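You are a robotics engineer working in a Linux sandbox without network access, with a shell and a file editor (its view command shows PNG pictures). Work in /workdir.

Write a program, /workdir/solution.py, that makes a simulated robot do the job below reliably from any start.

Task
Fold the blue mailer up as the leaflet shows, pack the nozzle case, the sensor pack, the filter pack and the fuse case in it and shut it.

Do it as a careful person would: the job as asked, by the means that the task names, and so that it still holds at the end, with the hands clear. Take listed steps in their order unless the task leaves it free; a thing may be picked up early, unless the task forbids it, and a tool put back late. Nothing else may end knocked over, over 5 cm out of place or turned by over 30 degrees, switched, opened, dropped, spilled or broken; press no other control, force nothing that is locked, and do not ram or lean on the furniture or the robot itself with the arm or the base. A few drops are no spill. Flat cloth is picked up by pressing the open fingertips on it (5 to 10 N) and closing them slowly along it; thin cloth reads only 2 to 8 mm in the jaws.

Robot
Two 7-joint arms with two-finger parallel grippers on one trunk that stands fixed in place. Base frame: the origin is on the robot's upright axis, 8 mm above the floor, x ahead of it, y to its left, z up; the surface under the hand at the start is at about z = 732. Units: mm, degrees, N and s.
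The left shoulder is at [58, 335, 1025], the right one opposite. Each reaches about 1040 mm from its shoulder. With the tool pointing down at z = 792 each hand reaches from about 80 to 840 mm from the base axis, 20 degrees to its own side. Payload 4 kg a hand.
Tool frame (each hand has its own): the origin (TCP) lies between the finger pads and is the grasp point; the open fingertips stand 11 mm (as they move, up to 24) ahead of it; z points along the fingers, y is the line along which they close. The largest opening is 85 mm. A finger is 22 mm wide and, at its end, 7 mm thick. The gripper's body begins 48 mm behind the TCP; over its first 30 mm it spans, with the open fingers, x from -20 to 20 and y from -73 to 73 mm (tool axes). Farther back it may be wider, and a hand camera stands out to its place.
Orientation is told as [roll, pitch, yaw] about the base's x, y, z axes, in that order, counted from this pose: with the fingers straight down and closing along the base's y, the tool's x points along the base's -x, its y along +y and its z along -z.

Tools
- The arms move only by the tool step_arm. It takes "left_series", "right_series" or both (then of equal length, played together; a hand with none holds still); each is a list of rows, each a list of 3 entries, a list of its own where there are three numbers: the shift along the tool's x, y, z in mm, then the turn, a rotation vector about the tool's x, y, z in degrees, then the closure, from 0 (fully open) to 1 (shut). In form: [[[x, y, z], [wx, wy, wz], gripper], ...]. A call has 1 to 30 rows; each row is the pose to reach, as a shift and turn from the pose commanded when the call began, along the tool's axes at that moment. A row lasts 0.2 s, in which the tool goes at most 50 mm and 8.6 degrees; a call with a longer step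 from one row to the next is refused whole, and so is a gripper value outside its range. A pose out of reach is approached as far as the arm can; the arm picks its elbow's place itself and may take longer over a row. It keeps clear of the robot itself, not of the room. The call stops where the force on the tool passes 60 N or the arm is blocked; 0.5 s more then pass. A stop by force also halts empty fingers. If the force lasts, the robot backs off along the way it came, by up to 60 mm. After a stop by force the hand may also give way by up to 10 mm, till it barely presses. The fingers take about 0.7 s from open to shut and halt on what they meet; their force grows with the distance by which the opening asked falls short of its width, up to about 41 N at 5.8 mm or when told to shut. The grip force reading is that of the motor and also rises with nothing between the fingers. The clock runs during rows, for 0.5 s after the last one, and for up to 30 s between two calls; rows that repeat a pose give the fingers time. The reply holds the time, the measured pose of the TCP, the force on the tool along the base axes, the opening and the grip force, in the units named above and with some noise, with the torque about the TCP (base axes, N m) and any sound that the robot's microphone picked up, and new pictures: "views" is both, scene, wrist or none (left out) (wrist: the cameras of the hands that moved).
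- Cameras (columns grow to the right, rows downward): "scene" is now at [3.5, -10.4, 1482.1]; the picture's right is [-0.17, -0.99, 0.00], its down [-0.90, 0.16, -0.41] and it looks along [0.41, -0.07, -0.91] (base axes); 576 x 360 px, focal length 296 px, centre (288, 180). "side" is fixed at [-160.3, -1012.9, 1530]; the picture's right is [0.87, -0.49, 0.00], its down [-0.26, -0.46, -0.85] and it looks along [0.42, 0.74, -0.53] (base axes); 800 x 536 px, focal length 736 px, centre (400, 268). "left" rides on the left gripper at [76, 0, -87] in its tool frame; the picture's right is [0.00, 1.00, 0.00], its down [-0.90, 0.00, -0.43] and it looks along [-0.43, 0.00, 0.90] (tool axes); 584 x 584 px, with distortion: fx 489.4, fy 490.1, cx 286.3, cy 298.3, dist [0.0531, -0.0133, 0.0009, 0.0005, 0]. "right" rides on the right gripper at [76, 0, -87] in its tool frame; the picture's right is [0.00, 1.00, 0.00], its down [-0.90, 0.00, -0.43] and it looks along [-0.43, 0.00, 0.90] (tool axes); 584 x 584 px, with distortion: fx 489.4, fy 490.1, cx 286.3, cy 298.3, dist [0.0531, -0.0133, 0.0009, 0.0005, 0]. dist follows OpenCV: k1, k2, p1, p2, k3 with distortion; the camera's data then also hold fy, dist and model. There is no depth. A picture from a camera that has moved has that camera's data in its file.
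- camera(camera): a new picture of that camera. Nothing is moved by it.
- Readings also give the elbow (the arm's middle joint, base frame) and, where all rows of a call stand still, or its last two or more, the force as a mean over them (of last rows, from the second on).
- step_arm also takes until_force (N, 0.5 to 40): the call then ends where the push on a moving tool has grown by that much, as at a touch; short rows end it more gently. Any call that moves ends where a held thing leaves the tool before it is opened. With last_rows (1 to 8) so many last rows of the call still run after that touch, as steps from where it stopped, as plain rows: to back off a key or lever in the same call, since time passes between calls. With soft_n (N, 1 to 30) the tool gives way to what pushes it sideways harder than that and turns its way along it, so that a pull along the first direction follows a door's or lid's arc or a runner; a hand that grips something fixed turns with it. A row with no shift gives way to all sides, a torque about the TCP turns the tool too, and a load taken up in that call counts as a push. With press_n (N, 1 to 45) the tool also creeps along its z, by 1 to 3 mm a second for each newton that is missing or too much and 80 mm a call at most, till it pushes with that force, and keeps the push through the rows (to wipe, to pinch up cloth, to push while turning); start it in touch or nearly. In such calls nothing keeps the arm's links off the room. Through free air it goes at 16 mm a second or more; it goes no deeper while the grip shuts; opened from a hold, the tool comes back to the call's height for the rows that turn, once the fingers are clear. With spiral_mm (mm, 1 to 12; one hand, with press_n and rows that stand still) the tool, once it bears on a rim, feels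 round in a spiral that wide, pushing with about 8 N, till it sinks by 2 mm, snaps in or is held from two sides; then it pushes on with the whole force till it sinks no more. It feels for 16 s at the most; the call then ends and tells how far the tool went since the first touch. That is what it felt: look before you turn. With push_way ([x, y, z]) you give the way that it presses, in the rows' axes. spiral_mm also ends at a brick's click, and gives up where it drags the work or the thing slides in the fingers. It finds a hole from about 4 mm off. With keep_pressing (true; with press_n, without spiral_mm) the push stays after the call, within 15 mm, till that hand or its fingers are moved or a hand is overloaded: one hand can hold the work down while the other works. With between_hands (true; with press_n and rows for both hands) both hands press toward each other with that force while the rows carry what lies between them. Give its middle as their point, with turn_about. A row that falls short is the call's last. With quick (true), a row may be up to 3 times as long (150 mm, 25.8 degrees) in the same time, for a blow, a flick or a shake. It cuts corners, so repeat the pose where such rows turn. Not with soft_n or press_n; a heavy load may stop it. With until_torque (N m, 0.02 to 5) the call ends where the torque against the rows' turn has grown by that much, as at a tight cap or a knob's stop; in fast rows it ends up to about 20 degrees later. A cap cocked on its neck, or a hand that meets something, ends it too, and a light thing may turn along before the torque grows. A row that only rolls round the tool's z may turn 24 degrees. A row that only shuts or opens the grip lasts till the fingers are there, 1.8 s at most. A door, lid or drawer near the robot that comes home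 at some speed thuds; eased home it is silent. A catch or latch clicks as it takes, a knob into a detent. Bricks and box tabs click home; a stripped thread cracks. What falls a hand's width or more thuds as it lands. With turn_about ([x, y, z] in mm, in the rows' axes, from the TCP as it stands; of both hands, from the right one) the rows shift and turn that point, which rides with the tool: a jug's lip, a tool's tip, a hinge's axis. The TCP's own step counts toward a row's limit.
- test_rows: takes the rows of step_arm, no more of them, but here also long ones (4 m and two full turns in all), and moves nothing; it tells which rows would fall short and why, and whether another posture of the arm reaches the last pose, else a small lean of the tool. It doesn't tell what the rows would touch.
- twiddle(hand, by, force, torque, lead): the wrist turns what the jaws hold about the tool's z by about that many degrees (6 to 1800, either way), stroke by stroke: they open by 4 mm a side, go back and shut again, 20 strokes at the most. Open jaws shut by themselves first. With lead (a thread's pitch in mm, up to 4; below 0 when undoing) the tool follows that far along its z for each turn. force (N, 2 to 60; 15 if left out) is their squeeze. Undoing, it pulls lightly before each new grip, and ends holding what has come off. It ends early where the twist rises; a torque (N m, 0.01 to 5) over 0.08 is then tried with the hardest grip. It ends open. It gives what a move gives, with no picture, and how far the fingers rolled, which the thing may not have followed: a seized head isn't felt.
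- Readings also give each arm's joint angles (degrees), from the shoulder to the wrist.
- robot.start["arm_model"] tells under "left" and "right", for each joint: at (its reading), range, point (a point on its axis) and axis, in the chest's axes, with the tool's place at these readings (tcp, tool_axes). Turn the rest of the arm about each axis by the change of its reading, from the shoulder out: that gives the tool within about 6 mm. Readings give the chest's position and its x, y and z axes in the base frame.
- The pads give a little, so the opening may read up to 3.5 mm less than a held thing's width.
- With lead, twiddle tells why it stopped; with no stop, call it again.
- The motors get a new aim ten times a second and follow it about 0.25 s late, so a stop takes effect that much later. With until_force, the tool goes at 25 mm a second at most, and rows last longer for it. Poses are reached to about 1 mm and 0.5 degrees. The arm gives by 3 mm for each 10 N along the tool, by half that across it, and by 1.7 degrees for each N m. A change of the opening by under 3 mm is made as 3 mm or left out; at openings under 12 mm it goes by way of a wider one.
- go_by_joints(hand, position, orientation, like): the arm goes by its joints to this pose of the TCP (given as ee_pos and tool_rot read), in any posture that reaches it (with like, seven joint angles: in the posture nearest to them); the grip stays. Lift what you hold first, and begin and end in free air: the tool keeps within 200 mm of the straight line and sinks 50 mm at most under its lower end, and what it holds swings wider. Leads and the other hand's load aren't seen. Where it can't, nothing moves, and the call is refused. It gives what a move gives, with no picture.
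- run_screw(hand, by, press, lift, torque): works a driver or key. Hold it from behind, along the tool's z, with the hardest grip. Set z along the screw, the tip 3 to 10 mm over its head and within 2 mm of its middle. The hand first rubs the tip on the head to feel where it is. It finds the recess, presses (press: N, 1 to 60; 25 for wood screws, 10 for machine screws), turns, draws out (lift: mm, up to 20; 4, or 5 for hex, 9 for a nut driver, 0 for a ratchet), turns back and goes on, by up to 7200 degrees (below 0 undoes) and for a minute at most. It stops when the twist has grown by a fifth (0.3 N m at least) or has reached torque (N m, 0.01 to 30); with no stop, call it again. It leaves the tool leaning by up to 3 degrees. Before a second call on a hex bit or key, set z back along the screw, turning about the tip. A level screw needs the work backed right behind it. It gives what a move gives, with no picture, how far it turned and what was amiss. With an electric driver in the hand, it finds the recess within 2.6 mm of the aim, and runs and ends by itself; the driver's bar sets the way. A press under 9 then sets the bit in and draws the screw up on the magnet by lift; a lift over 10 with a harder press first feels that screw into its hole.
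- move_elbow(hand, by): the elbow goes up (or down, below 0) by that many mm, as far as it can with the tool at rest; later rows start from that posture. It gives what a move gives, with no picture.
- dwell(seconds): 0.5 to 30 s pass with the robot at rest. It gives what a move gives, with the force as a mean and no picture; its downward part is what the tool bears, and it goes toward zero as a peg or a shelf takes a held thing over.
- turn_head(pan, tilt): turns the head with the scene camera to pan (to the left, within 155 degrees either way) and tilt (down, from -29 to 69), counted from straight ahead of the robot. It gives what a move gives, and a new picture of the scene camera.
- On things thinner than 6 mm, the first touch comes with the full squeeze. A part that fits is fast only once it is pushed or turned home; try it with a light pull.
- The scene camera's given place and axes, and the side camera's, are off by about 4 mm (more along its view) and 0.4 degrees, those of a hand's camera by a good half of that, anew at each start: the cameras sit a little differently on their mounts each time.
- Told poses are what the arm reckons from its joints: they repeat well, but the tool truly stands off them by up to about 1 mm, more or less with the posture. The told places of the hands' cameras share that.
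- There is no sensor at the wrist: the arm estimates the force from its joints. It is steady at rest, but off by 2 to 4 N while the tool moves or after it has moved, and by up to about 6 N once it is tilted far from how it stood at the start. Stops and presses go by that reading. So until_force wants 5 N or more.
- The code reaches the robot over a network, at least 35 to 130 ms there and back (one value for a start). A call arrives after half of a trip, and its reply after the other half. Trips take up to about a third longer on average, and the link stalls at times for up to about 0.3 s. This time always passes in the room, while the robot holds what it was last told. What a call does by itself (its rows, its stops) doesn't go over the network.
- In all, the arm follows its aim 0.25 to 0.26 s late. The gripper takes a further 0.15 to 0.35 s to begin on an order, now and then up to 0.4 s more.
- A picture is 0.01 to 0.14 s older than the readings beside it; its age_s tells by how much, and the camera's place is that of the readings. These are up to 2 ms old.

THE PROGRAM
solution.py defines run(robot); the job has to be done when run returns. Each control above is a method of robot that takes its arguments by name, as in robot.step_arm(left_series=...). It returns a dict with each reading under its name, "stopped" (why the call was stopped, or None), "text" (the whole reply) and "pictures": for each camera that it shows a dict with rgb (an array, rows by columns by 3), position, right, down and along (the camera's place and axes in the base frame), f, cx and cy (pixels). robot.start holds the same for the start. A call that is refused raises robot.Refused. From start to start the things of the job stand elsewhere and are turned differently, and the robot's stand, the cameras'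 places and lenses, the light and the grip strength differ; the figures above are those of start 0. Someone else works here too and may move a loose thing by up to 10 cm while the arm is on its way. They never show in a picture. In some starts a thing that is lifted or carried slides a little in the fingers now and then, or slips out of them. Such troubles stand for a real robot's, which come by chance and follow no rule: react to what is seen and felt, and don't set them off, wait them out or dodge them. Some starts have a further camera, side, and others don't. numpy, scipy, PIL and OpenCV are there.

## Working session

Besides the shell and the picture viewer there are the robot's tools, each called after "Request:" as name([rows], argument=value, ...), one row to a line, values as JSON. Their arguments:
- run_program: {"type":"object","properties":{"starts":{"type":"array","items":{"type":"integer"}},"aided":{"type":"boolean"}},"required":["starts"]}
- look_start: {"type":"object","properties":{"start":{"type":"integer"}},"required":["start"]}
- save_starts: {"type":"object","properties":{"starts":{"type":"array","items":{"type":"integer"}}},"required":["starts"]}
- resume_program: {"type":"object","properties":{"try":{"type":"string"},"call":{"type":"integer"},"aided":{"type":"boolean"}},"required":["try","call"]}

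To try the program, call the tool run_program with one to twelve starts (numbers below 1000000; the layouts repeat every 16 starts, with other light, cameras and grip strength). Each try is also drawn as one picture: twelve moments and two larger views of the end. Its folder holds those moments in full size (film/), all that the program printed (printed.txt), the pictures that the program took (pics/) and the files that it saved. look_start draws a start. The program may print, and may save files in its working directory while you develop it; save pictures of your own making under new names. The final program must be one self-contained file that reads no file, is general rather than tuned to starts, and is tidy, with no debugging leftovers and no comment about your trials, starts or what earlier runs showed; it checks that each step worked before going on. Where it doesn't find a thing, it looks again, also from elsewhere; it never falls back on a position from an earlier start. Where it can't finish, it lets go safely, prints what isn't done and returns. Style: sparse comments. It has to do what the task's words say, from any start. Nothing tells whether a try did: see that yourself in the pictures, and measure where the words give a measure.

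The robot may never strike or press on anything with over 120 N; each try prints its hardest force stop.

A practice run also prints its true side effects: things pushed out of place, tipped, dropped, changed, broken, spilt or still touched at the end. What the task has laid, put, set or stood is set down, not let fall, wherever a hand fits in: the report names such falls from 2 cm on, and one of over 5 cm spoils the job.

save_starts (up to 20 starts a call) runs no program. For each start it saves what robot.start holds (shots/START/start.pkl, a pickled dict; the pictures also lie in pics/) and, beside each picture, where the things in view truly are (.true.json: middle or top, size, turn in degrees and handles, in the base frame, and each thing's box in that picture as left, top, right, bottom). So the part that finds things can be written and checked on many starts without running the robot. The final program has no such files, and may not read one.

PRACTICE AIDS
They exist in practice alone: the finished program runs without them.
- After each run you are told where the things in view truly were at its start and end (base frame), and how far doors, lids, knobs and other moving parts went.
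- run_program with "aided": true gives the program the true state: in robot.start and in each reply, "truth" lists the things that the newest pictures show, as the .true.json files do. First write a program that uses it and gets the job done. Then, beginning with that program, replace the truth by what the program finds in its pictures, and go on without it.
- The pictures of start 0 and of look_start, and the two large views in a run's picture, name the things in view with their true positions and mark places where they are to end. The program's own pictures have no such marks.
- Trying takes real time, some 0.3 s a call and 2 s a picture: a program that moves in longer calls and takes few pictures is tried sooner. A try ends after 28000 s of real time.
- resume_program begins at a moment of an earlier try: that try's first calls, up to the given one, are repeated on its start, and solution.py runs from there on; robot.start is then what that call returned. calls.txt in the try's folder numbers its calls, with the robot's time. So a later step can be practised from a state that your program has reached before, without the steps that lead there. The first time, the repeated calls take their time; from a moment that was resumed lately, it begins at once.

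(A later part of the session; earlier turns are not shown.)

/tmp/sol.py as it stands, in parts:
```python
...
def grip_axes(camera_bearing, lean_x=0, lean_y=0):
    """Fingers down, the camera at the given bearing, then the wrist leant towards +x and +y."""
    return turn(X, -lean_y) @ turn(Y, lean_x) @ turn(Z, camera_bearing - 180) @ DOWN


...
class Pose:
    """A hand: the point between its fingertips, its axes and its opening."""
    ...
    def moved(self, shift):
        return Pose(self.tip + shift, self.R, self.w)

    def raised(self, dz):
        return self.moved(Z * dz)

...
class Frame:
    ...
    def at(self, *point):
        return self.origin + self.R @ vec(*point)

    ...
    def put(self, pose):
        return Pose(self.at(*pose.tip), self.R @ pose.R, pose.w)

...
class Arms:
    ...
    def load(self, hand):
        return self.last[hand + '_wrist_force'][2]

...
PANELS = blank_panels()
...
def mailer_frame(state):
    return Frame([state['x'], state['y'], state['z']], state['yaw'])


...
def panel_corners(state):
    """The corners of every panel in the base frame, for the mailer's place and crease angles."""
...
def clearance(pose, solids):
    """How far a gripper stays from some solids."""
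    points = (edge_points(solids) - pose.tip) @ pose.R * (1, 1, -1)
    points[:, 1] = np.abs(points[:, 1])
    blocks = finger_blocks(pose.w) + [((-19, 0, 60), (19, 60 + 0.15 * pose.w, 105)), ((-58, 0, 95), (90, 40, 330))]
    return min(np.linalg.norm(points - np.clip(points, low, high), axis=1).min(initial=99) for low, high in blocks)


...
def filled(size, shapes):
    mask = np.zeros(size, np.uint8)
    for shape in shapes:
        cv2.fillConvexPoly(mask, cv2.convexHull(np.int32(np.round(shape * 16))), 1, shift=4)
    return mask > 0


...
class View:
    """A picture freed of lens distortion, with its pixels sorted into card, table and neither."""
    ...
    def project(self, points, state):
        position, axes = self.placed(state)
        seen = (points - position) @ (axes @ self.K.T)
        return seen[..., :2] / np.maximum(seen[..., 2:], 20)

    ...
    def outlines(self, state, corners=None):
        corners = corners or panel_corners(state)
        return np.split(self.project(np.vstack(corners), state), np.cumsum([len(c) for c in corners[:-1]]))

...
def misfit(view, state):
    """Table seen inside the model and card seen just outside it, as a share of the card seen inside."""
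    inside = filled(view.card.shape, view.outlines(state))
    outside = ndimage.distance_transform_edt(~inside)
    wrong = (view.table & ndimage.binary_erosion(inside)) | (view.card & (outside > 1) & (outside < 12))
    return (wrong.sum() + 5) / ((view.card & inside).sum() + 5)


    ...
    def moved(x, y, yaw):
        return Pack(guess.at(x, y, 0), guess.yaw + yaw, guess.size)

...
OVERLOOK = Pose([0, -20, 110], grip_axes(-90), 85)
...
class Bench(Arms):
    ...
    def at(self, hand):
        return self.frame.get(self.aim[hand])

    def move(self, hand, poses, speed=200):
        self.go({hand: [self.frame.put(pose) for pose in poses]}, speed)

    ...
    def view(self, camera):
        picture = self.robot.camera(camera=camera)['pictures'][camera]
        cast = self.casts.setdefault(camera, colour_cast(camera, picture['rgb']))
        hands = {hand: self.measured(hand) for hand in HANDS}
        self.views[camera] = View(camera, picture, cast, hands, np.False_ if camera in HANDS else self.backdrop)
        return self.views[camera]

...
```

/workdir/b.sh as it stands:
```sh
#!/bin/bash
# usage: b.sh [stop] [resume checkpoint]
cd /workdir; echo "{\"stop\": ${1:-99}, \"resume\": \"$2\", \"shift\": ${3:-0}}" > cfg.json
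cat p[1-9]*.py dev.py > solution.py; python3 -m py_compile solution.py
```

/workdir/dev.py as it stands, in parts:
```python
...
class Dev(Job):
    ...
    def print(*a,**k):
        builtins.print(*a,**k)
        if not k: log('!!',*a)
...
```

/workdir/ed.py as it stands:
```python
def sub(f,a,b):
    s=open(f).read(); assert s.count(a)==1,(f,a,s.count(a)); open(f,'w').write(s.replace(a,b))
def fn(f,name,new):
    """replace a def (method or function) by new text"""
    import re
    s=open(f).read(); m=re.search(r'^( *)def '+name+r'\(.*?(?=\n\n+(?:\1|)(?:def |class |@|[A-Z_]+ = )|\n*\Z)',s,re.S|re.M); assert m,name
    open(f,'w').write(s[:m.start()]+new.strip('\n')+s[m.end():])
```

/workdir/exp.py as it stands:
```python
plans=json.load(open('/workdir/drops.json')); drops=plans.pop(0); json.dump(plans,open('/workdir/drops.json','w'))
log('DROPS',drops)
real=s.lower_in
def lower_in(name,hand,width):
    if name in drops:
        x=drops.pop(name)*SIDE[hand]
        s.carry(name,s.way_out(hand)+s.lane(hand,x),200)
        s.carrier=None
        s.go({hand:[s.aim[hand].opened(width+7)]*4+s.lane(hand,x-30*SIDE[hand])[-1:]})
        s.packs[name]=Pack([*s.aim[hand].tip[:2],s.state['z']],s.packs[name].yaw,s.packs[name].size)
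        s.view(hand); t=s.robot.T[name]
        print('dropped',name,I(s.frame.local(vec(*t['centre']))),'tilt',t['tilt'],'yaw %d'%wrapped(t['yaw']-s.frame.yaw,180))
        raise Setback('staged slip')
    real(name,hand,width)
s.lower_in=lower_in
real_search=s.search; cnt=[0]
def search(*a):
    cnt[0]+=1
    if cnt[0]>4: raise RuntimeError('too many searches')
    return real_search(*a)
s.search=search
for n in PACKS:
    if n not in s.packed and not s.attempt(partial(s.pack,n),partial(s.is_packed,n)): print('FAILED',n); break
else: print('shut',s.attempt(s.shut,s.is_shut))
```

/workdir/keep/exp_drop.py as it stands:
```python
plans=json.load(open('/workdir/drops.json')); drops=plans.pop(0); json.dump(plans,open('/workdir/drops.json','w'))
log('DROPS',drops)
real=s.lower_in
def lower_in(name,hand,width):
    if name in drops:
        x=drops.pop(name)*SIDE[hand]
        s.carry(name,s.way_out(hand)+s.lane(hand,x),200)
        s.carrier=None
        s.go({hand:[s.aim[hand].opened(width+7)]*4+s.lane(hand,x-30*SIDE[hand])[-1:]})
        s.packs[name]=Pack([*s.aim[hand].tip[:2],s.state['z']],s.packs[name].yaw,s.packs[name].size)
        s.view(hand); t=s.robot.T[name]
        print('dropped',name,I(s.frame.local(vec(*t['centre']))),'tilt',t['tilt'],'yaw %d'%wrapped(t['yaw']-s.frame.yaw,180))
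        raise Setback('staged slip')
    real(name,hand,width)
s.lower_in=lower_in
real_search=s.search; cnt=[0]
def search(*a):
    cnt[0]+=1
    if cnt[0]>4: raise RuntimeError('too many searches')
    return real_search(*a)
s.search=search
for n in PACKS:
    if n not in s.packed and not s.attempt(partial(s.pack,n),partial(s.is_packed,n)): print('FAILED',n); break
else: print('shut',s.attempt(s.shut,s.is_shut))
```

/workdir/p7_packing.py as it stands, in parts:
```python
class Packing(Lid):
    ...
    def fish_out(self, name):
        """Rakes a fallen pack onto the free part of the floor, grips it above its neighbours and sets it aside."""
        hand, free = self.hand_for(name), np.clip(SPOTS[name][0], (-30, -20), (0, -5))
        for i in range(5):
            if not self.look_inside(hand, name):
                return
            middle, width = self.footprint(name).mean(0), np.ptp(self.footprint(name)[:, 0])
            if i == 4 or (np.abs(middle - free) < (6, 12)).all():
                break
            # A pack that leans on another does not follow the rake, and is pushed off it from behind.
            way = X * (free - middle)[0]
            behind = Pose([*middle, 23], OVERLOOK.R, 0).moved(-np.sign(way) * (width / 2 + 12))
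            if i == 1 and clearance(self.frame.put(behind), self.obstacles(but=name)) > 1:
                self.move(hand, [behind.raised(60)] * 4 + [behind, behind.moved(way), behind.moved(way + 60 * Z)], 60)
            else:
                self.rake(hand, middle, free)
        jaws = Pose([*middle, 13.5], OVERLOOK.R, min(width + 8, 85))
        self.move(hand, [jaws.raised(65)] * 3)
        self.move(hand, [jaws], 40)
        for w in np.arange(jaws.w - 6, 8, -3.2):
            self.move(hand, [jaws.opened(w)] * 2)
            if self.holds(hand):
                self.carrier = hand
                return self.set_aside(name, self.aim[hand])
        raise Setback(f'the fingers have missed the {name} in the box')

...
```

```bash
cd /workdir && python3 - <<'E'
import sys,pickle; sys.path.insert(0,'/tmp')
from sol import *
d=pickle.load(open('/workdir/runs/074_start15/cp10.pkl','rb'))
st=d['job']['state']
fr=mailer_frame(st)
for l in (-20,-24,-28):
  for x in (69,75,80,40,20):
   for y in (-11,10):
    p=fr.put(Pose([x,y,24],grip_axes(-90,l),0))
    print(l,x,y,[(n,int(m)) for n,c in zip(PANELS,panel_corners(st)) if (m:=min(clearance(p.raised(z),[c]) for z in (0,30,60)))<4],end=' | ')
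  print()
E
```

```text
-20 69 -11 [] | -20 69 10 [] | -20 75 -11 [('right wing', 3)] | -20 75 10 [('right wing', 3)] | -20 80 -11 [('right top', 3), ('right inner', 0), ('right front ear', 3), ('right wing', 0)] | -20 80 10 [('right top', 3), ('right inner', 0), ('right back ear', 3), ('right wing', 0)] | -20 40 -11 [] | -20 40 10 [] | -20 20 -11 [] | -20 20 10 [] | 
-24 69 -11 [] | -24 69 10 [] | -24 75 -11 [] | -24 75 10 [] | -24 80 -11 [('right inner', 1)] | -24 80 10 [('right inner', 1)] | -24 40 -11 [] | -24 40 10 [] | -24 20 -11 [('left wing', 3)] | -24 20 10 [('left wing', 0)] | 
-28 69 -11 [] | -28 69 10 [] | -28 75 -11 [] | -28 75 10 [] | -28 80 -11 [('right inner', 1)] | -28 80 10 [('right inner', 1)] | -28 40 -11 [] | -28 40 10 [('left wing', 2)] | -28 20 -11 [('left wing', 0)] | -28 20 10 [('left wing', 0)] | 
```

```bash
cd /workdir && python3 - <<'E'
from ed import *
sub('p7_packing.py',"""            way = X * (free - middle)[0]
            behind = Pose([*middle, 23], OVERLOOK.R, 0).moved(-np.sign(way) * (width / 2 + 12))
""","""            way = X * np.sign(free - middle)[0]
            behind = Pose([*middle, 24], grip_axes(-90, 20 * way[0]), 0).moved(-way * (width / 2 + 12))
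""")
sub('p7_packing.py',"[behind.raised(60)] * 4 + [behind, behind.moved(way), behind.moved(way + 60 * Z)], 60)","""[behind.raised(60)] * 4)
                self.move(hand, [behind, behind.moved(30 * way), behind.moved(30 * way).raised(60)], 60)""")
E
echo '[{"filter pack":40,"fuse case":65}]' > drops.json; sed -i 's/if cnt\[0\]>4/if cnt[0]>0/' exp.py; ./b.sh 99 runs/074_start15/cp10.pkl
```

```text
(no output)
```

Request:
resume_program(try="074_start15", call=292, aided=true)

```text
start 15: the program ran to its end; ended at 922 s after 329 calls; force stops 0; side effects: none; picture: runs/107_start15/film.png
truly, at the start (base frame, mm): blue mailer middle [530.0, -27.0, 744.0], turned -130.0 degrees; nozzle case middle [427.0, 334.0, 750.0], turned -32.0 degrees; blue mailer inside top [533.0, -30.0, 745.0], turned -130.0 degrees; sensor pack middle [428.0, 240.0, 751.0], turned -134.0 degrees; filter pack middle [462.0, -331.0, 750.0], turned 120.0 degrees; fuse case middle [665.0, -325.0, 750.0], turned -69.0 degrees; blue mailer right back ear middle [516.0, -172.0, 744.0], turned to 0.0 degrees (shut 90.0, open 0.0); blue mailer right lid wing middle [589.0, -219.0, 744.0], turned to 0.0 degrees (shut 90.0, open 0.0); blue mailer right inner wall middle [406.0, -172.0, 744.0], turned to 0.0 degrees (shut 90.0, open 0.0); blue mailer right wall top middle [427.0, -148.0, 744.0], turned to 0.0 degrees (shut 90.0, open 0.0); blue mailer right outer wall middle [447.0, -124.0, 744.0], turned to -0.0 degrees (shut 90.0, open 0.0); blue mailer back wall middle [594.0, -82.0, 744.0], turned to -0.0 degrees (shut 90.0, open 0.0); blue mailer left front ear middle [544.0, 118.0, 744.0], turned to -0.0 degrees (shut 90.0, open 0.0); blue mailer lid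 middle [658.0, -136.0, 744.0], turned to -0.0 degrees (shut 90.0, open 0.0); blue mailer right front ear middle [388.0, -64.0, 744.0], turned to -0.0 degrees (shut 90.0, open 0.0); blue mailer front wall middle [465.0, 28.0, 744.0], turned to 0.0 degrees (shut 90.0, open 0.0)
truly, at the end (base frame, mm): blue mailer middle [459.0, 0.0, 744.0], turned -90.0 degrees; nozzle case middle [482.0, -51.0, 753.0], turned -180.0 degrees; blue mailer inside top [463.0, 0.0, 745.0], turned -90.0 degrees; sensor pack middle [461.0, 65.0, 754.0], turned -176.0 degrees; filter pack middle [487.0, 24.0, 753.0], turned -89.0 degrees; fuse case middle [444.0, 4.0, 753.0], turned 90.0 degrees; blue mailer right wall top middle [459.0, -95.0, 800.0], turned to 92.8 degrees (shut 90.0, open 0.0); blue mailer left wall top middle [460.0, 95.0, 801.0], turned to 91.1 degrees (shut 90.0, open 0.0); blue mailer right lid wing middle [459.0, -87.0, 777.0], turned to 90.0 degrees (shut 90.0, open 0.0); blue mailer left lid wing middle [460.0, 88.0, 777.0], turned to 88.9 degrees (shut 90.0, open 0.0); blue mailer right outer wall middle [459.0, -98.0, 772.0], turned to 89.5 degrees (shut 90.0, open 0.0); blue mailer left outer wall middle [460.0, 99.0, 772.0], turned to 89.5 degrees (shut 90.0, open 0.0); blue mailer right inner wall middle [459.0, -91.0, 772.0], turned to 86.5 degrees (shut 90.0, open 0.0); blue mailer left inner wall middle [460.0, 92.0, 772.0], turned to 88.2 degrees (shut 90.0, open 0.0); blue mailer lid middle [460.0, 0.0, 798.0], turned to 91.5 degrees (shut 90.0, open 0.0); blue mailer front wall middle [402.0, 0.0, 772.0], turned to 89.4 degrees (shut 90.0, open 0.0)
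truly, parts that move: blue mailer right back ear turns from 90 (shut) to 0 (open) degrees: 0 at the start, 0 to 89.5 on the way, 89.5 at the end; blue mailer right lid wing turns from 90 (shut) to 0 (open) degrees: 0 at the start, 0 to 90.2 on the way, 90 at the end; blue mailer right inner wall turns from 90 (shut) to 0 (open) degrees: 0 at the start, 0 to 86.5 on the way, 86.5 at the end; blue mailer right wall top turns from 90 (shut) to 0 (open) degrees: 0 at the start, 0 to 92.9 on the way, 92.8 at the end; blue mailer right outer wall turns from 90 (shut) to 0 (open) degrees: -0 at the start, -0 to 89.5 on the way, 89.5 at the end; blue mailer back wall turns from 90 (shut) to 0 (open) degrees: -0 at the start, -0 to 91.3 on the way, 90.9 at the end; blue mailer left front ear turns from 90 (shut) to 0 (open) degrees: -0 at the start, -0 to 90.1 on the way, 90 at the end; blue mailer lid turns from 90 (shut) to 0 (open) degrees: -0 at the start, -29.2 to 91.5 on the way, 91.5 at the end
dropped filter pack 41,-19,27 tilt 0 yaw 0
Setback: staged slip
dropped fuse case 57,-34,23 tilt 41 yaw 0
Setback: staged slip
shut True
```

```bash
cd /workdir && mkdir -p keep/c13 && cp p[1-9]*.py keep/c13/ && echo '[{"nozzle case":104,"sensor pack":106,"filter pack":108,"fuse case":112}]' > drops.json; cp keep/exp_drop.py exp.py; ./b.sh 99 runs/074_start15/cp10.pkl
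```

```text
(no output)
```

Request:
resume_program(try="074_start15", call=292, aided=true)

```text
start 15: the program ran to its end; ended at 1309 s after 554 calls; force stops 0; side effects: none; picture: runs/108_start15/film.png
truly, at the start (base frame, mm): blue mailer middle [530.0, -27.0, 744.0], turned -130.0 degrees; nozzle case middle [427.0, 334.0, 750.0], turned -32.0 degrees; blue mailer inside top [533.0, -30.0, 745.0], turned -130.0 degrees; sensor pack middle [428.0, 240.0, 751.0], turned -134.0 degrees; filter pack middle [462.0, -331.0, 750.0], turned 120.0 degrees; fuse case middle [665.0, -325.0, 750.0], turned -69.0 degrees; blue mailer right back ear middle [516.0, -172.0, 744.0], turned to 0.0 degrees (shut 90.0, open 0.0); blue mailer right lid wing middle [589.0, -219.0, 744.0], turned to 0.0 degrees (shut 90.0, open 0.0); blue mailer right inner wall middle [406.0, -172.0, 744.0], turned to 0.0 degrees (shut 90.0, open 0.0); blue mailer right wall top middle [427.0, -148.0, 744.0], turned to 0.0 degrees (shut 90.0, open 0.0); blue mailer right outer wall middle [447.0, -124.0, 744.0], turned to -0.0 degrees (shut 90.0, open 0.0); blue mailer back wall middle [594.0, -82.0, 744.0], turned to -0.0 degrees (shut 90.0, open 0.0); blue mailer left front ear middle [544.0, 118.0, 744.0], turned to -0.0 degrees (shut 90.0, open 0.0); blue mailer lid middle [658.0, -136.0, 744.0], turned to -0.0 degrees (shut 90.0, open 0.0); blue mailer right front ear middle [388.0, -64.0, 744.0], turned to -0.0 degrees (shut 90.0, open 0.0); blue mailer front wall middle [465.0, 28.0, 744.0], turned to 0.0 degrees (shut 90.0, open 0.0)
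truly, at the end (base frame, mm): blue mailer middle [462.0, -2.0, 744.0], turned -90.0 degrees; nozzle case middle [467.0, -51.0, 763.0], turned -1.0 degrees; blue mailer inside top [466.0, -2.0, 745.0], turned -90.0 degrees; sensor pack middle [477.0, 60.0, 754.0], turned -1.0 degrees; filter pack middle [489.0, 2.0, 753.0], turned -89.0 degrees; fuse case middle [445.0, 2.0, 753.0], turned -90.0 degrees; blue mailer left lid wing middle [528.0, 86.0, 860.0], turned to 87.9 degrees (shut 90.0, open 0.0); blue mailer right lid wing middle [529.0, -89.0, 860.0], turned to 89.8 degrees (shut 90.0, open 0.0); blue mailer right wall top middle [463.0, -97.0, 800.0], turned to 92.8 degrees (shut 90.0, open 0.0); blue mailer left wall top middle [461.0, 93.0, 801.0], turned to 91.5 degrees (shut 90.0, open 0.0); blue mailer tuck flap middle [564.0, -1.0, 919.0], turned to 51.5 degrees (shut 90.0, open 0.0); blue mailer right outer wall middle [463.0, -101.0, 772.0], turned to 89.5 degrees (shut 90.0, open 0.0); blue mailer left outer wall middle [461.0, 96.0, 772.0], turned to 89.5 degrees (shut 90.0, open 0.0); blue mailer right inner wall middle [463.0, -93.0, 772.0], turned to 86.4 degrees (shut 90.0, open 0.0); blue mailer left inner wall middle [461.0, 89.0, 772.0], turned to 87.8 degrees (shut 90.0, open 0.0); blue mailer right front ear middle [431.0, -97.0, 771.0], turned to 89.5 degrees (shut 90.0, open 0.0)
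truly, parts that move: blue mailer right back ear turns from 90 (shut) to 0 (open) degrees: 0 at the start, 0 to 89.5 on the way, 89.5 at the end; blue mailer right lid wing turns from 90 (shut) to 0 (open) degrees: 0 at the start, 0 to 90.2 on the way, 89.8 at the end; blue mailer right inner wall turns from 90 (shut) to 0 (open) degrees: 0 at the start, 0 to 86.4 on the way, 86.4 at the end; blue mailer right wall top turns from 90 (shut) to 0 (open) degrees: 0 at the start, 0 to 92.9 on the way, 92.8 at the end; blue mailer right outer wall turns from 90 (shut) to 0 (open) degrees: -0 at the start, -0 to 89.5 on the way, 89.5 at the end; blue mailer back wall turns from 90 (shut) to 0 (open) degrees: -0 at the start, -0 to 89.5 on the way, 89.5 at the end; blue mailer left front ear turns from 90 (shut) to 0 (open) degrees: -0 at the start, -0 to 90 on the way, 89.5 at the end; blue mailer lid turns from 90 (shut) to 0 (open) degrees: -0 at the start, -29.2 to -0 on the way, -29.2 at the end
dropped nozzle case -164,-29,18 tilt 90 yaw -51
Setback: staged slip
dropped sensor pack -119,-24,9 tilt 180 yaw -88
Setback: staged slip
dropped filter pack 145,-22,8 tilt 180 yaw -5
Setback: staged slip
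dropped fuse case 162,50,8 tilt 180 yaw 65
Setback: staged slip
Setback: the mailer does not look as expected
Setback: the mailer does not look as expected
Setback: the mailer does not look as expected
Setback: the mailer does not look as expected
Setback: the mailer does not look as expected
Setback: the mailer does not look as expected
Setback: the mailer does not look as expected
FAILED fuse case
```

```bash
cd /workdir && grep -n "LOOK\|!!" runs/108_start15/log.txt | tail -24 | cut -c1-220; ls runs/108_start15/pics | sort -n | grep png | tail -4; cat p3_vision.py | sed -n 1,215p
```

```text
401:  LOOK 747 461.3,-1.8,742.0 -89.4 err 0.3,0.7,0.6 -0.6 mis 0.108,0.151,0.145 front=92/90 back=89/90 lid=-28/-29 flap=54/52 Lo=90/90 Lt=90/92 Li=90/88 Lfe=90/90 Lbe=90/90 Lw=98/88 Ro=90/90 Rt=90/93 Ri=90/86 Rfe=90/90 
406:  LOOK 753 461.9,-1.8,742.0 -89.4 err 0.2,0.1,0.6 -0.6 mis 0.108,0.086,0.113 front=92/90 back=89/90 lid=-29/-29 flap=53/52 Lo=90/90 Lt=90/92 Li=90/88 Lfe=90/90 Lbe=90/90 Lw=98/88 Ro=90/90 Rt=90/93 Ri=90/86 Rfe=90/90 
419:!! dropped fuse case 162,50,8 tilt 180 yaw 65
420:!! Setback: staged slip
425:  LOOK 770 461.9,-2.0,742.0 -89.5 err 0.0,0.1,0.6 -0.5 mis 0.108,0.087,0.111 front=92/90 back=89/90 lid=-29/-29 flap=53/52 Lo=90/90 Lt=90/92 Li=90/88 Lfe=90/90 Lbe=90/90 Lw=98/88 Ro=90/90 Rt=90/93 Ri=90/86 Rfe=90/90 
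429:  LOOK 776 461.4,-1.7,742.0 -89.4 err 0.3,0.5,0.6 -0.6 mis 0.109,0.150,0.145 front=92/90 back=89/90 lid=-28/-29 flap=54/52 Lo=90/90 Lt=90/92 Li=90/88 Lfe=90/90 Lbe=90/90 Lw=98/88 Ro=90/90 Rt=90/93 Ri=90/86 Rfe=90/90 
440:  LOOK 789 461.5,-2.7,742.0 -89.8 err -0.7,0.5,0.6 -0.2 mis 0.108,0.080,0.008 front=92/90 back=88/90 lid=-28/-29 flap=54/52 Lo=90/90 Lt=90/92 Li=90/88 Lfe=90/90 Lbe=90/90 Lw=98/88 Ro=90/90 Rt=90/93 Ri=90/86 Rfe=90/90
444:  LOOK 794 461.2,-1.8,742.0 -89.4 err 0.2,0.8,0.6 -0.6 mis 0.119,0.318,0.410 front=93/90 back=88/90 lid=-28/-29 flap=54/52 Lo=90/90 Lt=90/92 Li=90/88 Lfe=90/90 Lbe=90/90 Lw=98/88 Ro=90/90 Rt=90/93 Ri=90/86 Rfe=90/90 
452:  LOOK 802 461.2,-1.7,742.0 -89.5 err 0.3,0.8,0.6 -0.5 mis 0.191,0.308,0.253 front=93/90 back=88/90 lid=-28/-29 flap=54/52 Lo=90/90 Lt=90/92 Li=90/88 Lfe=90/90 Lbe=90/90 Lw=98/88 Ro=90/90 Rt=90/93 Ri=90/86 Rfe=90/90 
457:  LOOK 808 461.9,-1.7,742.0 -89.4 err 0.3,0.1,0.6 -0.6 mis 0.184,0.154,0.186 front=92/90 back=89/90 lid=-29/-29 flap=53/52 Lo=90/90 Lt=90/92 Li=90/88 Lfe=90/90 Lbe=90/90 Lw=98/88 Ro=90/90 Rt=90/93 Ri=90/86 Rfe=90/90 
458:!! Setback: the mailer does not look as expected
463:  LOOK 814 462.0,-2.1,742.0 -89.5 err -0.1,0.0,0.6 -0.5 mis 0.181,0.153,0.184 front=92/90 back=89/90 lid=-29/-29 flap=53/52 Lo=90/90 Lt=90/92 Li=90/88 Lfe=90/90 Lbe=90/90 Lw=98/88 Ro=90/90 Rt=90/93 Ri=90/86 Rfe=90/90
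464:!! Setback: the mailer does not look as expected
469:  LOOK 820 462.0,-2.1,742.0 -89.5 err -0.1,0.0,0.6 -0.5 mis 0.184,0.154,0.184 front=92/90 back=89/90 lid=-29/-29 flap=54/52 Lo=90/90 Lt=90/92 Li=90/88 Lfe=90/90 Lbe=90/90 Lw=98/88 Ro=90/90 Rt=90/93 Ri=90/86 Rfe=90/90
470:!! Setback: the mailer does not look as expected
475:  LOOK 826 461.9,-2.1,742.0 -89.5 err -0.1,0.1,0.6 -0.5 mis 0.183,0.155,0.184 front=92/90 back=89/90 lid=-29/-29 flap=54/52 Lo=90/90 Lt=90/92 Li=90/88 Lfe=90/90 Lbe=90/90 Lw=98/88 Ro=90/90 Rt=90/93 Ri=90/86 Rfe=90/90
476:!! Setback: the mailer does not look as expected
481:  LOOK 832 462.0,-2.1,742.0 -89.5 err -0.1,0.0,0.6 -0.5 mis 0.183,0.156,0.184 front=92/90 back=89/90 lid=-29/-29 flap=53/52 Lo=90/90 Lt=90/92 Li=90/88 Lfe=90/90 Lbe=90/90 Lw=98/88 Ro=90/90 Rt=90/93 Ri=90/86 Rfe=90/90
482:!! Setback: the mailer does not look as expected
487:  LOOK 838 461.9,-2.1,742.0 -89.5 err -0.1,0.1,0.6 -0.5 mis 0.190,0.155,0.185 front=92/90 back=89/90 lid=-29/-29 flap=53/52 Lo=90/90 Lt=90/92 Li=90/88 Lfe=90/90 Lbe=90/90 Lw=98/88 Ro=90/90 Rt=90/93 Ri=90/86 Rfe=90/90
488:!! Setback: the mailer does not look as expected
493:  LOOK 844 461.9,-1.8,742.0 -89.5 err 0.2,0.1,0.6 -0.5 mis 0.183,0.155,0.185 front=92/90 back=89/90 lid=-29/-29 flap=53/52 Lo=90/90 Lt=90/92 Li=90/88 Lfe=90/90 Lbe=90/90 Lw=98/88 Ro=90/90 Rt=90/93 Ri=90/86 Rfe=90/90 
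494:!! Setback: the mailer does not look as expected
497:!! FAILED fuse case
886_right.png
890_scene.png
891_left.png
892_right.png


class Plan:
    """A level map of a part of the room; its columns run along x and its rows along y."""

    def __init__(self, low, high, step):
        self.low, self.step = np.array(low[:2], float), step
        self.grid = np.stack(np.meshgrid(np.arange(low[0], high[0], step), np.arange(low[1], high[1], step)), -1)

    def cell(self, points):
        return (np.asarray(points)[..., :2] - self.low) / self.step

    def place(self, cell):
        return self.low + np.asarray(cell) * self.step

    def read(self, image, point):
        return sampled(image, np.round(self.cell(point))[None, None])[0, 0]

    def distances(self, mask):
        return ndimage.distance_transform_edt(~mask) * self.step if mask.any() else np.full(mask.shape, np.inf)

    def cover(self, shapes):
        return filled(self.grid.shape[:2], [self.cell(shape) for shape in shapes])


ROOM = Plan((0, -760), (1100, 760), 4)


def filled(size, shapes):
    mask = np.zeros(size, np.uint8)
    for shape in shapes:
        cv2.fillConvexPoly(mask, cv2.convexHull(np.int32(np.round(shape * 16))), 1, shift=4)
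    return mask > 0


def sampled(image, pixels):
    pixels = np.float32(pixels)
    return cv2.remap(np.float32(image), pixels[..., 0], pixels[..., 1], cv2.INTER_LINEAR)


def blueness(rgb):
    logs = np.log(cv2.GaussianBlur(np.float32(rgb), (0, 0), 0.8) + 8)
    return logs[..., 2] - logs[..., 0]


def colour_cast(camera, rgb):
    """How blue grey things look: the open fingers for a hand camera, else the palest things in view."""
    if camera in HANDS:
        return np.median(blueness(rgb)[-130:-20, np.r_[10:60, -60:-10]])
    return np.median(blueness(rgb)[rgb.min(2) >= np.percentile(rgb.min(2), 85)])


class View:
    """A picture freed of lens distortion, with its pixels sorted into card, table and neither."""

    def __init__(self, camera, picture, cast, hands, backdrop):
        self.camera, self.position, self.hands = camera, np.array(picture['position']), hands
        self.axes = np.array([picture['right'], picture['down'], picture['along']]).T
        self.K = np.array([[picture['f'], 0, picture['cx']], [0, picture.get('fy', picture['f']), picture['cy']],
                           [0, 0, 1]])
        self.rgb = cv2.undistort(np.uint8(picture['rgb']), self.K, np.array(picture.get('dist', [0.] * 5)))
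        self.tint = blueness(self.rgb) - cast
        fingers = [self.project(block, {}) for block in finger_corners(hands[camera])] if camera in HANDS else []
        hidden = ndimage.binary_dilation(filled(self.tint.shape, fingers), iterations=14)
        self.card = ndimage.binary_opening(self.tint > 0.28, np.ones((2, 2))) & ~backdrop & ~hidden
        self.table = (self.tint < -0.16) & (self.rgb[..., 0] > 35) & ~hidden
        self.pale = (self.rgb[..., 0] > 140) & ~self.card & ~hidden
        self.vote = np.float32(np.select([self.card, self.table], [1, -1], 0 if camera in HANDS else -0.2))
        self.cuts = np.minimum(cv2.morphologyEx(self.tint, cv2.MORPH_BLACKHAT, np.ones((11, 11))), 1.2)
        self.edges, self.normals = self.card_edges()

    def placed(self, state):
        """The camera's place and axes, set right by what is known of its mount."""
        fix = [state.get((self.camera, i), 0) for i in range(6)]
        return self.position + self.axes @ fix[:3], self.axes @ turn(fix[3:])

    def project(self, points, state):
        position, axes = self.placed(state)
        seen = (points - position) @ (axes @ self.K.T)
        return seen[..., :2] / np.maximum(seen[..., 2:], 20)

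    def on_level(self, pixels, z, state):
        position, axes = self.placed(state)
        rays = np.c_[pixels, np.ones(len(pixels))] @ (axes @ np.linalg.inv(self.K)).T
        return (position + rays * (z - position[2]) / np.minimum(rays[:, 2:], -0.05))[:, :2]

    def on_hand(self, point):
        """Whether a gripper is seen where the point would be."""
        margin, length = (9, 35) if self.camera in HANDS else (48, 300)
        parts = np.array([pose.tip + pose.R @ (0, sign * (pose.w / 2 + 3), -behind) - self.position
                          for pose in self.hands.values() for sign in (1, -1) for behind in range(10, length, 10)])
        ray = point - self.position
        return np.linalg.norm(np.cross(parts, ray), axis=1).min() < margin * np.linalg.norm(ray)

    def laid_on(self, plan, image, z, state):
        return sampled(image, self.project(np.insert(plan.grid * 1., 2, z, axis=2), state))

    def card_edges(self):
        """Points where card borders on table, finer than a pixel, and their outward normals."""
        rows, columns = np.nonzero(self.card & ~ndimage.binary_erosion(self.card))
        slope = np.gradient(cv2.GaussianBlur(np.float32(self.card), (0, 0), 1.5))
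        normals = -np.c_[slope[1][rows, columns], slope[0][rows, columns]]
        size = np.linalg.norm(normals, axis=1)
        sharp = np.flatnonzero(size > 0.1)[:30000]
        points, normals = np.c_[columns, rows][sharp], normals[sharp] / size[sharp, None]
        if not len(points):
            return points, normals
        steps = np.arange(-2, 4.1, 0.5)
        lines = points[:, None] + steps[:, None] * normals[:, None]
        rise = np.maximum(np.diff(sampled(self.rgb[..., 0] - 0.4 * self.rgb[..., 2], lines)), 0) ** 2 + 1e-6
        offset = rise @ (steps[1:] - 0.25) / rise.sum(1)
        keep = sampled(self.table | self.pale, lines)[:, -2:].min(1) > 0.7
        return (points + offset[:, None] * normals)[keep], normals[keep]

    def outlines(self, state, corners=None):
        corners = corners or panel_corners(state)
        return np.split(self.project(np.vstack(corners), state), np.cumsum([len(c) for c in corners[:-1]]))

    def pair_edges(self, state, reach):
        """Pairs the card's edge points with the sides of the model's silhouette that they lie near."""
        outlines = self.outlines(state)
        pixels, inside = np.vstack(outlines), filled(self.card.shape, outlines)
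        firsts = np.cumsum([0] + [len(o) for o in outlines])
        hulls = [cv2.convexHull(np.float32(o), returnPoints=False)[:, 0] + first for o, first in zip(outlines, firsts)]
        sides = np.vstack([np.c_[hull, np.roll(hull, -1)] for hull in hulls])
        runs = pixels[sides[:, 1]] - pixels[sides[:, 0]]
        lengths = np.linalg.norm(runs, axis=1) + 1e-6
        counts = np.clip(lengths, 1, 800).astype(int)
        which = np.repeat(np.arange(len(sides)), counts)
        share = np.concatenate([(np.arange(n) + 0.5) / n for n in counts])
        points = pixels[sides[which, 0]] + share[:, None] * runs[which]
        normals = (runs[:, ::-1] * (1, -1) / lengths[:, None])[which]
        beyond = np.round(points + 2 * normals).astype(int)
        rim = ((beyond >= 0) & (beyond < self.card.shape[::-1])).all(1)
        rim[rim] = ~inside[beyond[rim, 1], beyond[rim, 0]]
        distance, nearest = cKDTree(np.c_[points, normals * reach * 1.4][rim]).query(
            np.c_[self.edges, self.normals * reach * 1.4])
        near = distance < reach
        return self.edges[near], sides[which[rim][nearest[near]]]


def edge_gaps(views, pairs, state):
    corners, gaps = np.vstack(panel_corners(state)), []
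    for view, (points, sides) in zip(views, pairs):
        pixels = view.project(corners, state)
        run, off = pixels[sides[:, 1]] - pixels[sides[:, 0]], points - pixels[sides[:, 0]]
        gaps.append((off[:, 0] * run[:, 1] - off[:, 1] * run[:, 0]) / (np.linalg.norm(run, axis=1) + 1e-6))
    return np.concatenate(gaps)


def refined(views, state, loose):
    """Fits the model's silhouette to the card's edges. loose tells how far each free figure may be off."""
    names, spread = list(loose), np.array(list(loose.values()), float)
    first = np.array([state.get(name, 0.) for name in names], float)
    values = first.copy()
    for reach in (16, 16, 10, 10, 6, 4, 3, 3):
        state = {**state, **dict(zip(names, values))}
        pairs = [view.pair_edges(state, reach if view.camera in HANDS else max(reach / 3, 2.5)) for view in views]
        gaps = edge_gaps(views, pairs, state)
        slopes = np.array([(edge_gaps(views, pairs, {**state, name: state[name] + 0.05}) - gaps) / 0.05
                           for name in names])
        weighted = slopes * 0.03 / (1 + (4 * gaps / reach) ** 2)
        values -= np.linalg.solve(weighted @ slopes.T + np.diag(spread ** -2),
                                  weighted @ gaps + (values - first) / spread ** 2)
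    return {**state, **dict(zip(names, values))}


def support(views, state):
    corners, total = panel_corners(state), 0
    for view in views:
        votes = view.vote[::2, ::2]
        inside = filled(votes.shape, [outline / 2 for outline in view.outlines(state, corners)])
        total += votes[inside].sum() * (1 if view.camera in HANDS else 8)
    return total


def best_angles(views, state, choices):
    """Tries every mix of the given crease angles; those believed so far stay unless others fit plainly better."""
    trials = [{**state, **dict(zip(choices, mix))} for mix in itertools.product(*choices.values())]
    return max(state, *trials, key=lambda trial: support(views, trial) + 40 * (trial is state))


def fitted(views, state, searches):
    creases = [name for name in ('front', 'back', 'lid', 'flap') if state[name]] + list(itertools.chain(*searches))
    for _ in range(3):
        before = state
        for choices in searches:
            state = best_angles(views, state, choices)
        state = refined(views, state, {**dict.fromkeys(creases, 8), 'x': 15, 'y': 15, 'yaw': 8})
        if max(abs(state[name] - before[name]) for name in ('x', 'y', 'yaw')) < 3:
            break
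    return state


def ear_angle(views, state, ear):
    """An ear's angle and how plainly it shows: over the blue base only its brown cut edge is seen."""
    wall = PANELS[ear][0]

    def plainness(angles):
        corners = panel_corners({**state, ear: angles[0], wall: angles[1]})[list(PANELS).index(ear)]
        rim = (corners[::2] + corners[1::2]) / 2
        return sum(sampled(view.cuts, view.project(np.linspace(rim[:3], rim[1:4], 12), state)).mean() for view in views)

    best = max(itertools.product(range(0, 131, 4), [state[wall]]), key=plainness)
    best = max(itertools.product(best[0] + np.arange(-8, 9), best[1] + np.arange(-6, 7, 1.5)), key=plainness)
    return best[0], plainness(best)


def best_place(view, state, yaws):
    """Slides the model's shadow on the table, as the camera would cast it, over the picture."""
    votes, eye = view.laid_on(ROOM, view.vote, state['z'], state), view.placed(state)[0]
    patch, found = Plan((-340, -340), (340, 340), ROOM.step), []
    votes = np.pad(votes, len(patch.grid) // 2)
    for yaw in yaws:
        shadows = [eye + (c - eye) * (eye[2] - state['z']) / (eye[2] - c[:, 2:]) - vec(state['x'], state['y'], 0)
```

```bash
cd /workdir && sed -n 215,346p p3_vision.py; grep "LOOK" runs/108_start15/log.txt | awk '{print $2":"$9}' | cut -d, -f1 | tr '\n' ' '; ls runs/108_start15/pics | grep "scene.png" | sort -n | tail -22 | tr '\n' ' '
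```

```text
        shadows = [eye + (c - eye) * (eye[2] - state['z']) / (eye[2] - c[:, 2:]) - vec(state['x'], state['y'], 0)
                   for c in panel_corners({**state, 'yaw': yaw})]
        _, score, _, cell = cv2.minMaxLoc(cv2.matchTemplate(votes, np.float32(patch.cover(shadows)), cv2.TM_CCORR))
        found.append((score, *ROOM.place(cell), yaw))
    return {**state, **dict(zip(('x', 'y', 'yaw'), max(found)[1:]))}


def misfit(view, state):
    """Table seen inside the model and card seen just outside it, as a share of the card seen inside."""
    inside = filled(view.card.shape, view.outlines(state))
    outside = ndimage.distance_transform_edt(~inside)
    wrong = (view.table & ndimage.binary_erosion(inside)) | (view.card & (outside > 1) & (outside < 12))
    return (wrong.sum() + 5) / ((view.card & inside).sum() + 5)


def table_map(view, state):
    """The table's top on the room's map, and the part of it that large things such as the leaflet take up."""
    bare, red = (view.laid_on(ROOM, image, state['z'], state) for image in (view.table, view.rgb[..., 0]))
    mailer = ndimage.binary_dilation(ROOM.cover(panel_corners(state)), iterations=4)
    parts, _ = ndimage.label(ndimage.binary_opening((bare > 0.5) & (red > 55), iterations=3))
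    # The mailer and the leaflet together may cut the bare top in two.
    large = [part for part in np.unique(parts[mailer]) if part and (parts == part).sum() > 4000]
    top = filled(parts.shape, [np.argwhere(np.isin(parts, large))[:, ::-1]])
    taken = top & (bare <= 0.5) & ~mailer
    return top, ndimage.binary_dilation(ndimage.binary_opening(taken, np.ones((25, 25))), iterations=6, mask=taken)


def outlines_above(image, levels, least_area):
    for level in levels:
        contours, tree = cv2.findContours(np.uint8(image > level), cv2.RETR_CCOMP, cv2.CHAIN_APPROX_SIMPLE)
        for i, contour in enumerate(contours):
            if tree[0, i, 3] < 0 and len(contour) > 3 and cv2.contourArea(hull := cv2.convexHull(contour)) > least_area:
                yield np.float32(hull[:, 0])


def level_rectangle(view, state, outline, z):
    """The rectangle round an outline that lies at height z: its place, its sides and how well it is filled."""
    points = np.float32(view.on_level(outline, z, state))
    centre, (a, b), yaw = cv2.minAreaRect(points)
    return Frame([*centre, z], yaw + 90 * (a < b)), vec(max(a, b), min(a, b)), cv2.contourArea(points) / (a * b + 1e-6)


def hue_error(hue, name):
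    return wrapped(hue - PACK_HUES[name][0]) / PACK_HUES[name][1]


def labelled_packs(view, state, floor):
    """Packs that lie label up, known by the label's size and the colour round it."""
    zoom, slack, faintest, bluest = (1, 1, 0.2, 0.45) if view.camera in HANDS else (3, 3.5, 0.14, 0.2)
    pale = cv2.resize(cv2.morphologyEx(view.rgb.min(2), cv2.MORPH_CLOSE, np.ones((3, 3))), None, fx=zoom, fy=zoom)
    for outline in outlines_above(pale, np.geomspace(30, 240, 25), 150):
        place, sides, fill = level_rectangle(view, state, (outline + 0.5) / zoom - 0.5, floor + 16)
        if not (35 < sides[0] < 85 and 12 < sides[1] < 55):
            continue
        label = view.project(np.linspace(place.origin, rectangle(place, *sides - 4), 12), state)
        if np.median(sampled(view.tint, label)) > bluest:
            continue
        white = np.percentile(sampled(view.rgb, label), 70, axis=(0, 1)) + 1
        for name, (length, width, height) in PACKS.items():
            corners = rectangle(place, length - 3, width - 3, height - 15 - slack)
            rim = sampled(view.rgb, view.project(np.linspace(corners, np.roll(corners, 1, 0), 12), state))
            rim = rim.reshape(-1, 3) / white
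            colour = np.median(rim[np.argsort(rim.min(1))[:14]], axis=0)
            hue, strength, _ = cv2.cvtColor(np.float32(colour)[None, None], cv2.COLOR_RGB2HSV)[0, 0]
            errors = np.r_[(sides + LABEL_MARGIN - (length, width)) / 1.5, (1 - fill) / 0.05] / slack
            doubt = errors @ errors + hue_error(hue, name) ** 2
            if doubt < 12 and strength > faintest:
                yield doubt, name, Pack(place.at(0, 0, -16), place.yaw, PACKS[name])


def coloured_outlines(view, name):
    """Outlines of what has a pack's hue, cut out at several strengths of colour."""
    smooth = cv2.GaussianBlur(np.float32(view.rgb), (0, 0), 0.8)
    hue, strength, light = cv2.split(cv2.cvtColor(smooth, cv2.COLOR_RGB2HSV))
    strength[(np.abs(hue_error(hue, name)) > 1.7) | (light < 20)] = 0
    least_area = 1200 if view.camera in HANDS else 120
    return outlines_above(cv2.medianBlur(strength, 3), np.arange(0.08, 0.85, 0.06), least_area)


def box_fit(view, state, outline, guess):
    """Shifts and turns a pack to fit a seen outline; also tells how much of the two outlines is not shared."""
    def moved(x, y, yaw):
        return Pack(guess.at(x, y, 0), guess.yaw + yaw, guess.size)

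    def apart(figures):
        model = cv2.convexHull(np.float32(view.project(moved(*figures).corners(), state)))
        shared = max(cv2.intersectConvexConvex(model, outline)[0], 0)
        return 1 - shared / (cv2.contourArea(model) + cv2.contourArea(outline) - shared)

    fit = optimize.minimize(apart, np.zeros(3), method='Nelder-Mead',
                            options={'initial_simplex': 5 * np.eye(4, 3), 'xatol': 0.2, 'fatol': 0.002})
    return fit.fun, moved(*fit.x)


def coloured_packs(view, state, floor, name):
    """A pack that lies on any face, known by its colour and its outline."""
    length, width, height = PACKS[name]
    for outline in coloured_outlines(view, name):
        for size in ((length, width, height), (length, height, width)):
            place, sides, _ = level_rectangle(view, state, outline, floor + size[2] / 2)
            if (sides > vec(*size[:2]) - 6).all() and (sides < vec(*size[:2]) + 1.2 * size[2]).all():
                for quarter in (0, 90):
                    guess = Pack(place.at(0, 0, -size[2] / 2), place.yaw + quarter, size)
                    apart, pack = box_fit(view, state, outline, guess)
                    if apart < (0.11 if size[2] == height else 0.07):
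                        yield 12 + apart, name, pack


def find_packs(view, state, possible, wanted):
    """The packs seen at places that are possible; wanted ones are found without a label too."""
    floor, packs = state['z'] + CARD / 2, {}

    def take(candidates):
        for _, name, pack in sorted(candidates, key=lambda found: found[0]):
            if (name not in packs and possible(pack.origin)
                    and all(np.linalg.norm(pack.origin - other.origin) > 20 for other in packs.values())):
                packs[name] = pack

    take(labelled_packs(view, state, floor))
    take([found for name in wanted if name not in packs for found in coloured_packs(view, state, floor, name)])
    return packs


def fallen_pack(view, state, name, others):
    """A pack that lies anyhow in the box beside the others, known by its colour alone."""
    found = []
    for outline in coloured_outlines(view, name):
        place, sides, _ = level_rectangle(view, state, outline, state['z'] + 16)
        if (over_base(state, place) and sides[0] < 100 and sides[1] > 12
                and all(np.linalg.norm((place.origin - other.origin)[:2]) > 20 for other in others)):
            found.append(Pack(place.at(0, 0, CARD / 2 - 16), place.yaw, (*sides, 16)))
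    return max(found, key=lambda pack: pack.size.prod(), default=None)
309:0.004 315:0.027 321:0.005 340:0.005 359:0.009 364:0.129 372:0.070 378:0.056 395:0.063 401:0.072 407:0.064 435:1.000 440:0.411 449:0.222 456:0.151 462:0.113 468:0.114 473:0.077 479:0.086 489:0.126 510:0.060 514:0.100 523:0.123 530:0.113 536:0.112 542:0.112 547:0.074 553:0.088 563:0.128 583:0.055 587:0.100 596:0.126 603:0.100 609:0.108 626:0.103 632:0.106 637:0.070 643:0.087 653:0.126 672:0.052 676:0.100 685:0.124 692:0.113 698:0.112 704:0.113 710:0.111 734:0.112 739:0.075 747:0.108 753:0.108 770:0.108 776:0.109 789:0.108 794:0.119 802:0.191 808:0.184 814:0.181 820:0.184 826:0.183 832:0.183 838:0.190 844:0.183 730_scene.png 731_scene.png 738_scene.png 744_scene.png 750_scene.png 756_scene.png 780_scene.png 785_scene.png 793_scene.png 799_scene.png 816_scene.png 822_scene.png 835_scene.png 840_scene.png 848_scene.png 854_scene.png 860_scene.png 866_scene.png 872_scene.png 878_scene.png 884_scene.png 890_scene.png 
```

```bash
cd /workdir && cat t5.py | head -30; sed -n 40,66p dev.py | cut -c1-220
```

```text
from tm import *
import pickle
def load(run,f,l=None):
    n=int(f.split('_')[0]); L=sorted(glob.glob('runs/%s/looks/*'%run),key=lambda f:int(f.split('/')[-1][:-4]))
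    _,st,casts,T=pickle.load(open(l or L[0],'rb'))
    p=json.load(open('runs/%s/pics/%s.json'%(run,f))); p['rgb']=cv2.imread('runs/%s/pics/%s.png'%(run,f))[:,:,::-1]; c=f.split('_')[1]
    A=np.array([p['right'],p['down'],p['along']]).T; R=A@np.array([[0,1,0],[-.903,0,-.43],[-.43,0,.903]]); tcp=p['position']-R@vec(76,0,-87)
    return View(c,p,casts[c],{c:Pose(tcp+tip_ahead(85)*R[:,2],R,85)},np.False_),st
if __name__=='__main__':
  ims=[]
  for f in ('356_left','366_left'):
    v,st=load('102_start15',f,'v/l102.pkl'); floor=st['z']+CARD/2; im=np.ascontiguousarray(v.rgb[:,:,::-1])
    for o in coloured_outlines(v,'nozzle case'):
        size=(62,16,36)
        place,sides,_=level_rectangle(v,st,o,floor+18)
        if np.linalg.norm(mailer_frame(st).local(place.origin)[:2]-(-71,-10))<25:
            print(f,sides.round(),cv2.contourArea(o),[round(box_fit(v,st,o,Pack(place.at(0,0,-18),place.yaw+q,size))[0],3) for q in (0,90)])
        log(o,s.angs())
        for h in hands:
            if np.hypot(*s.last[h+'_elbow'][:2])<230: log('    >> ELBOW',s.robot.n,h,I(s.last[h+'_elbow']))
    def go(s,ways,speed=200):
        try: super().go(ways,speed)
        finally: s.note(ways,s.caller())
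    def wait(s,t): super().wait(t); s.note(HANDS,'wait'); log('  joints',*[I(s.last[h+'_joint angles'])+' e'+I(s.last[h+'_elbow']) for h in HANDS])
    def go_home(s,h): j=I(s.last[h+'_joint angles']); super().go_home(h); log('  HOME',h,j,'->',I(s.last[h+'_joint angles']))
    def stand_by(s): super().stand_by(); log('  joints',*[I(s.last[h+'_joint angles']) for h in HANDS])
    def look(s,*a,**k):
        before=dict(s.state); t0=time.process_time()
        try: return super().look(*a,**k)
        finally:
            T=s.robot.T; m=T.get('blue mailer'); F=s.frame
            log('  LOOK',s.robot.n,I(F.origin,1),'%.1f'%F.yaw,'err %s %.1f'%(I(F.local(vec(*m['centre']))-Z*1.4,1),wrapped(m['yaw']-F.yaw)) if m else '','mis',I([misfit(v,s.state) for v in s.views.values()],3),
                ' '.join('%s=%.0f/%.0f'%(short(k),s.state[k],T.get(n,{}).get('now',np.nan)) for n,k in NAMES.items() if abs(s.state[k])>1 or abs(T.get(n,{}).get('now',0))>1),'%.1fs'%(time.process_time()-t0))
            os.makedirs('looks',exist_ok=True); pickle.dump((before,s.state,s.casts,T),open('looks/%03d.pkl'%s.robot.n,'wb'))
    def packs_in(s,view,wanted=()):
        r=super().packs_in(view,wanted); T=s.robot.T
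        if wanted or len(r)<4-len(s.packed): log('  SEE',s.robot.n,view.camera[0],*['%s %s e%s'%(n[:3],I(p.origin[:2]),I(p.origin[:2]-T[n]['centre'][:2]) if n in T else '') for n,p in r.items()],*['MISSED '+n for n in wa
        return r
    def slide(s,hand,name):
        r=super().slide(hand,name); m=s.measured(hand); t=s.robot.T.get(name)
        log('  SLIDE %.1f'%r,*([I((vec(*t['centre'])-m.tip)@m.R,1),'tilt',t['tilt']] if t else [])); return r
def run(robot):
    global print
    import builtins
```

```bash
cd /workdir && head -12 tm.py | cut -c1-200; cat > t7.py <<'E'
from tm import *
import pickle
def mis2(view,state):
    inside = filled(view.card.shape, view.outlines(state))
    outside = ndimage.distance_transform_edt(~inside)
    bare = view.table & ~ndimage.binary_fill_holes(ndimage.binary_closing(view.card))
    wrong = (bare & ndimage.binary_erosion(inside)) | (view.card & (outside > 1) & (outside < 12))
    return (wrong.sum() + 5) / ((view.card & inside).sum() + 5)
run='108_start15'
_,st,casts,T=pickle.load(open('runs/%s/looks/844.pkl'%run,'rb'))
ims=[]
for f in ('756_scene','822_scene','890_scene'):
    p=json.load(open('runs/%s/pics/%s.json'%(run,f))); p['rgb']=cv2.imread('runs/%s/pics/%s.png'%(run,f))[:,:,::-1]
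    v=View('scene',p,casts['scene'],{},np.False_)
    print(f,[(d,round(misfit(v,s),3),round(mis2(v,s),3)) for d in (0,5,10,20,50) for s in [{**st,'y':st['y']+d}]])
    im=v.rgb[:,:,::-1].copy(); m=im.copy(); m[v.table]=(0,255,255); m[v.card]=(255,0,0)
    c=v.project(mailer_frame(st).at(0,30,40),st).astype(int)
    ims+= [cv2.resize(x[c[1]-70:c[1]+60,c[0]-65:c[0]+65],None,fx=2,fy=2,interpolation=0) for x in (im,m)]
cv2.imwrite('v/t7.png',np.hstack(ims[:2]+ims[4:]))
E
python3 t7.py
```

```text
import sys,json,glob,os
for f in ('p1_arms.py','p2_model.py','p3_vision.py'): exec(open(f).read())
from mont import mont
def first_scene(run):
    fs=sorted(glob.glob(run+'/pics/*_scene.png'))
    f=fs[1][:-4]
    p=json.load(open(f+'.json')); p['rgb']=cv2.imread(f+'.png')[:,:,::-1]
    return p
def fit(run):
    p=first_scene(run)
    v=View('scene',p,colour_cast('scene',p['rgb']),{},np.False_)
    st={**dict.fromkeys(PANELS, 0.), 'x': 0., 'y': 0., 'z': 735., 'yaw': 0.}
756_scene [(0, np.float64(0.1), np.float64(0.016)), (5, np.float64(0.102), np.float64(0.017)), (10, np.float64(0.133), np.float64(0.046)), (20, np.float64(0.274), np.float64(0.181)), (50, np.float64(0.747), np.float64(0.653))]
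822_scene [(0, np.float64(0.151), np.float64(0.151)), (5, np.float64(0.156), np.float64(0.156)), (10, np.float64(0.218), np.float64(0.218)), (20, np.float64(0.484), np.float64(0.484)), (50, np.float64(1.314), np.float64(1.314))]
890_scene [(0, np.float64(0.155), np.float64(0.002)), (5, np.float64(0.158), np.float64(0.005)), (10, np.float64(0.191), np.float64(0.034)), (20, np.float64(0.354), np.float64(0.185)), (50, np.float64(0.912), np.float64(0.726))]
```

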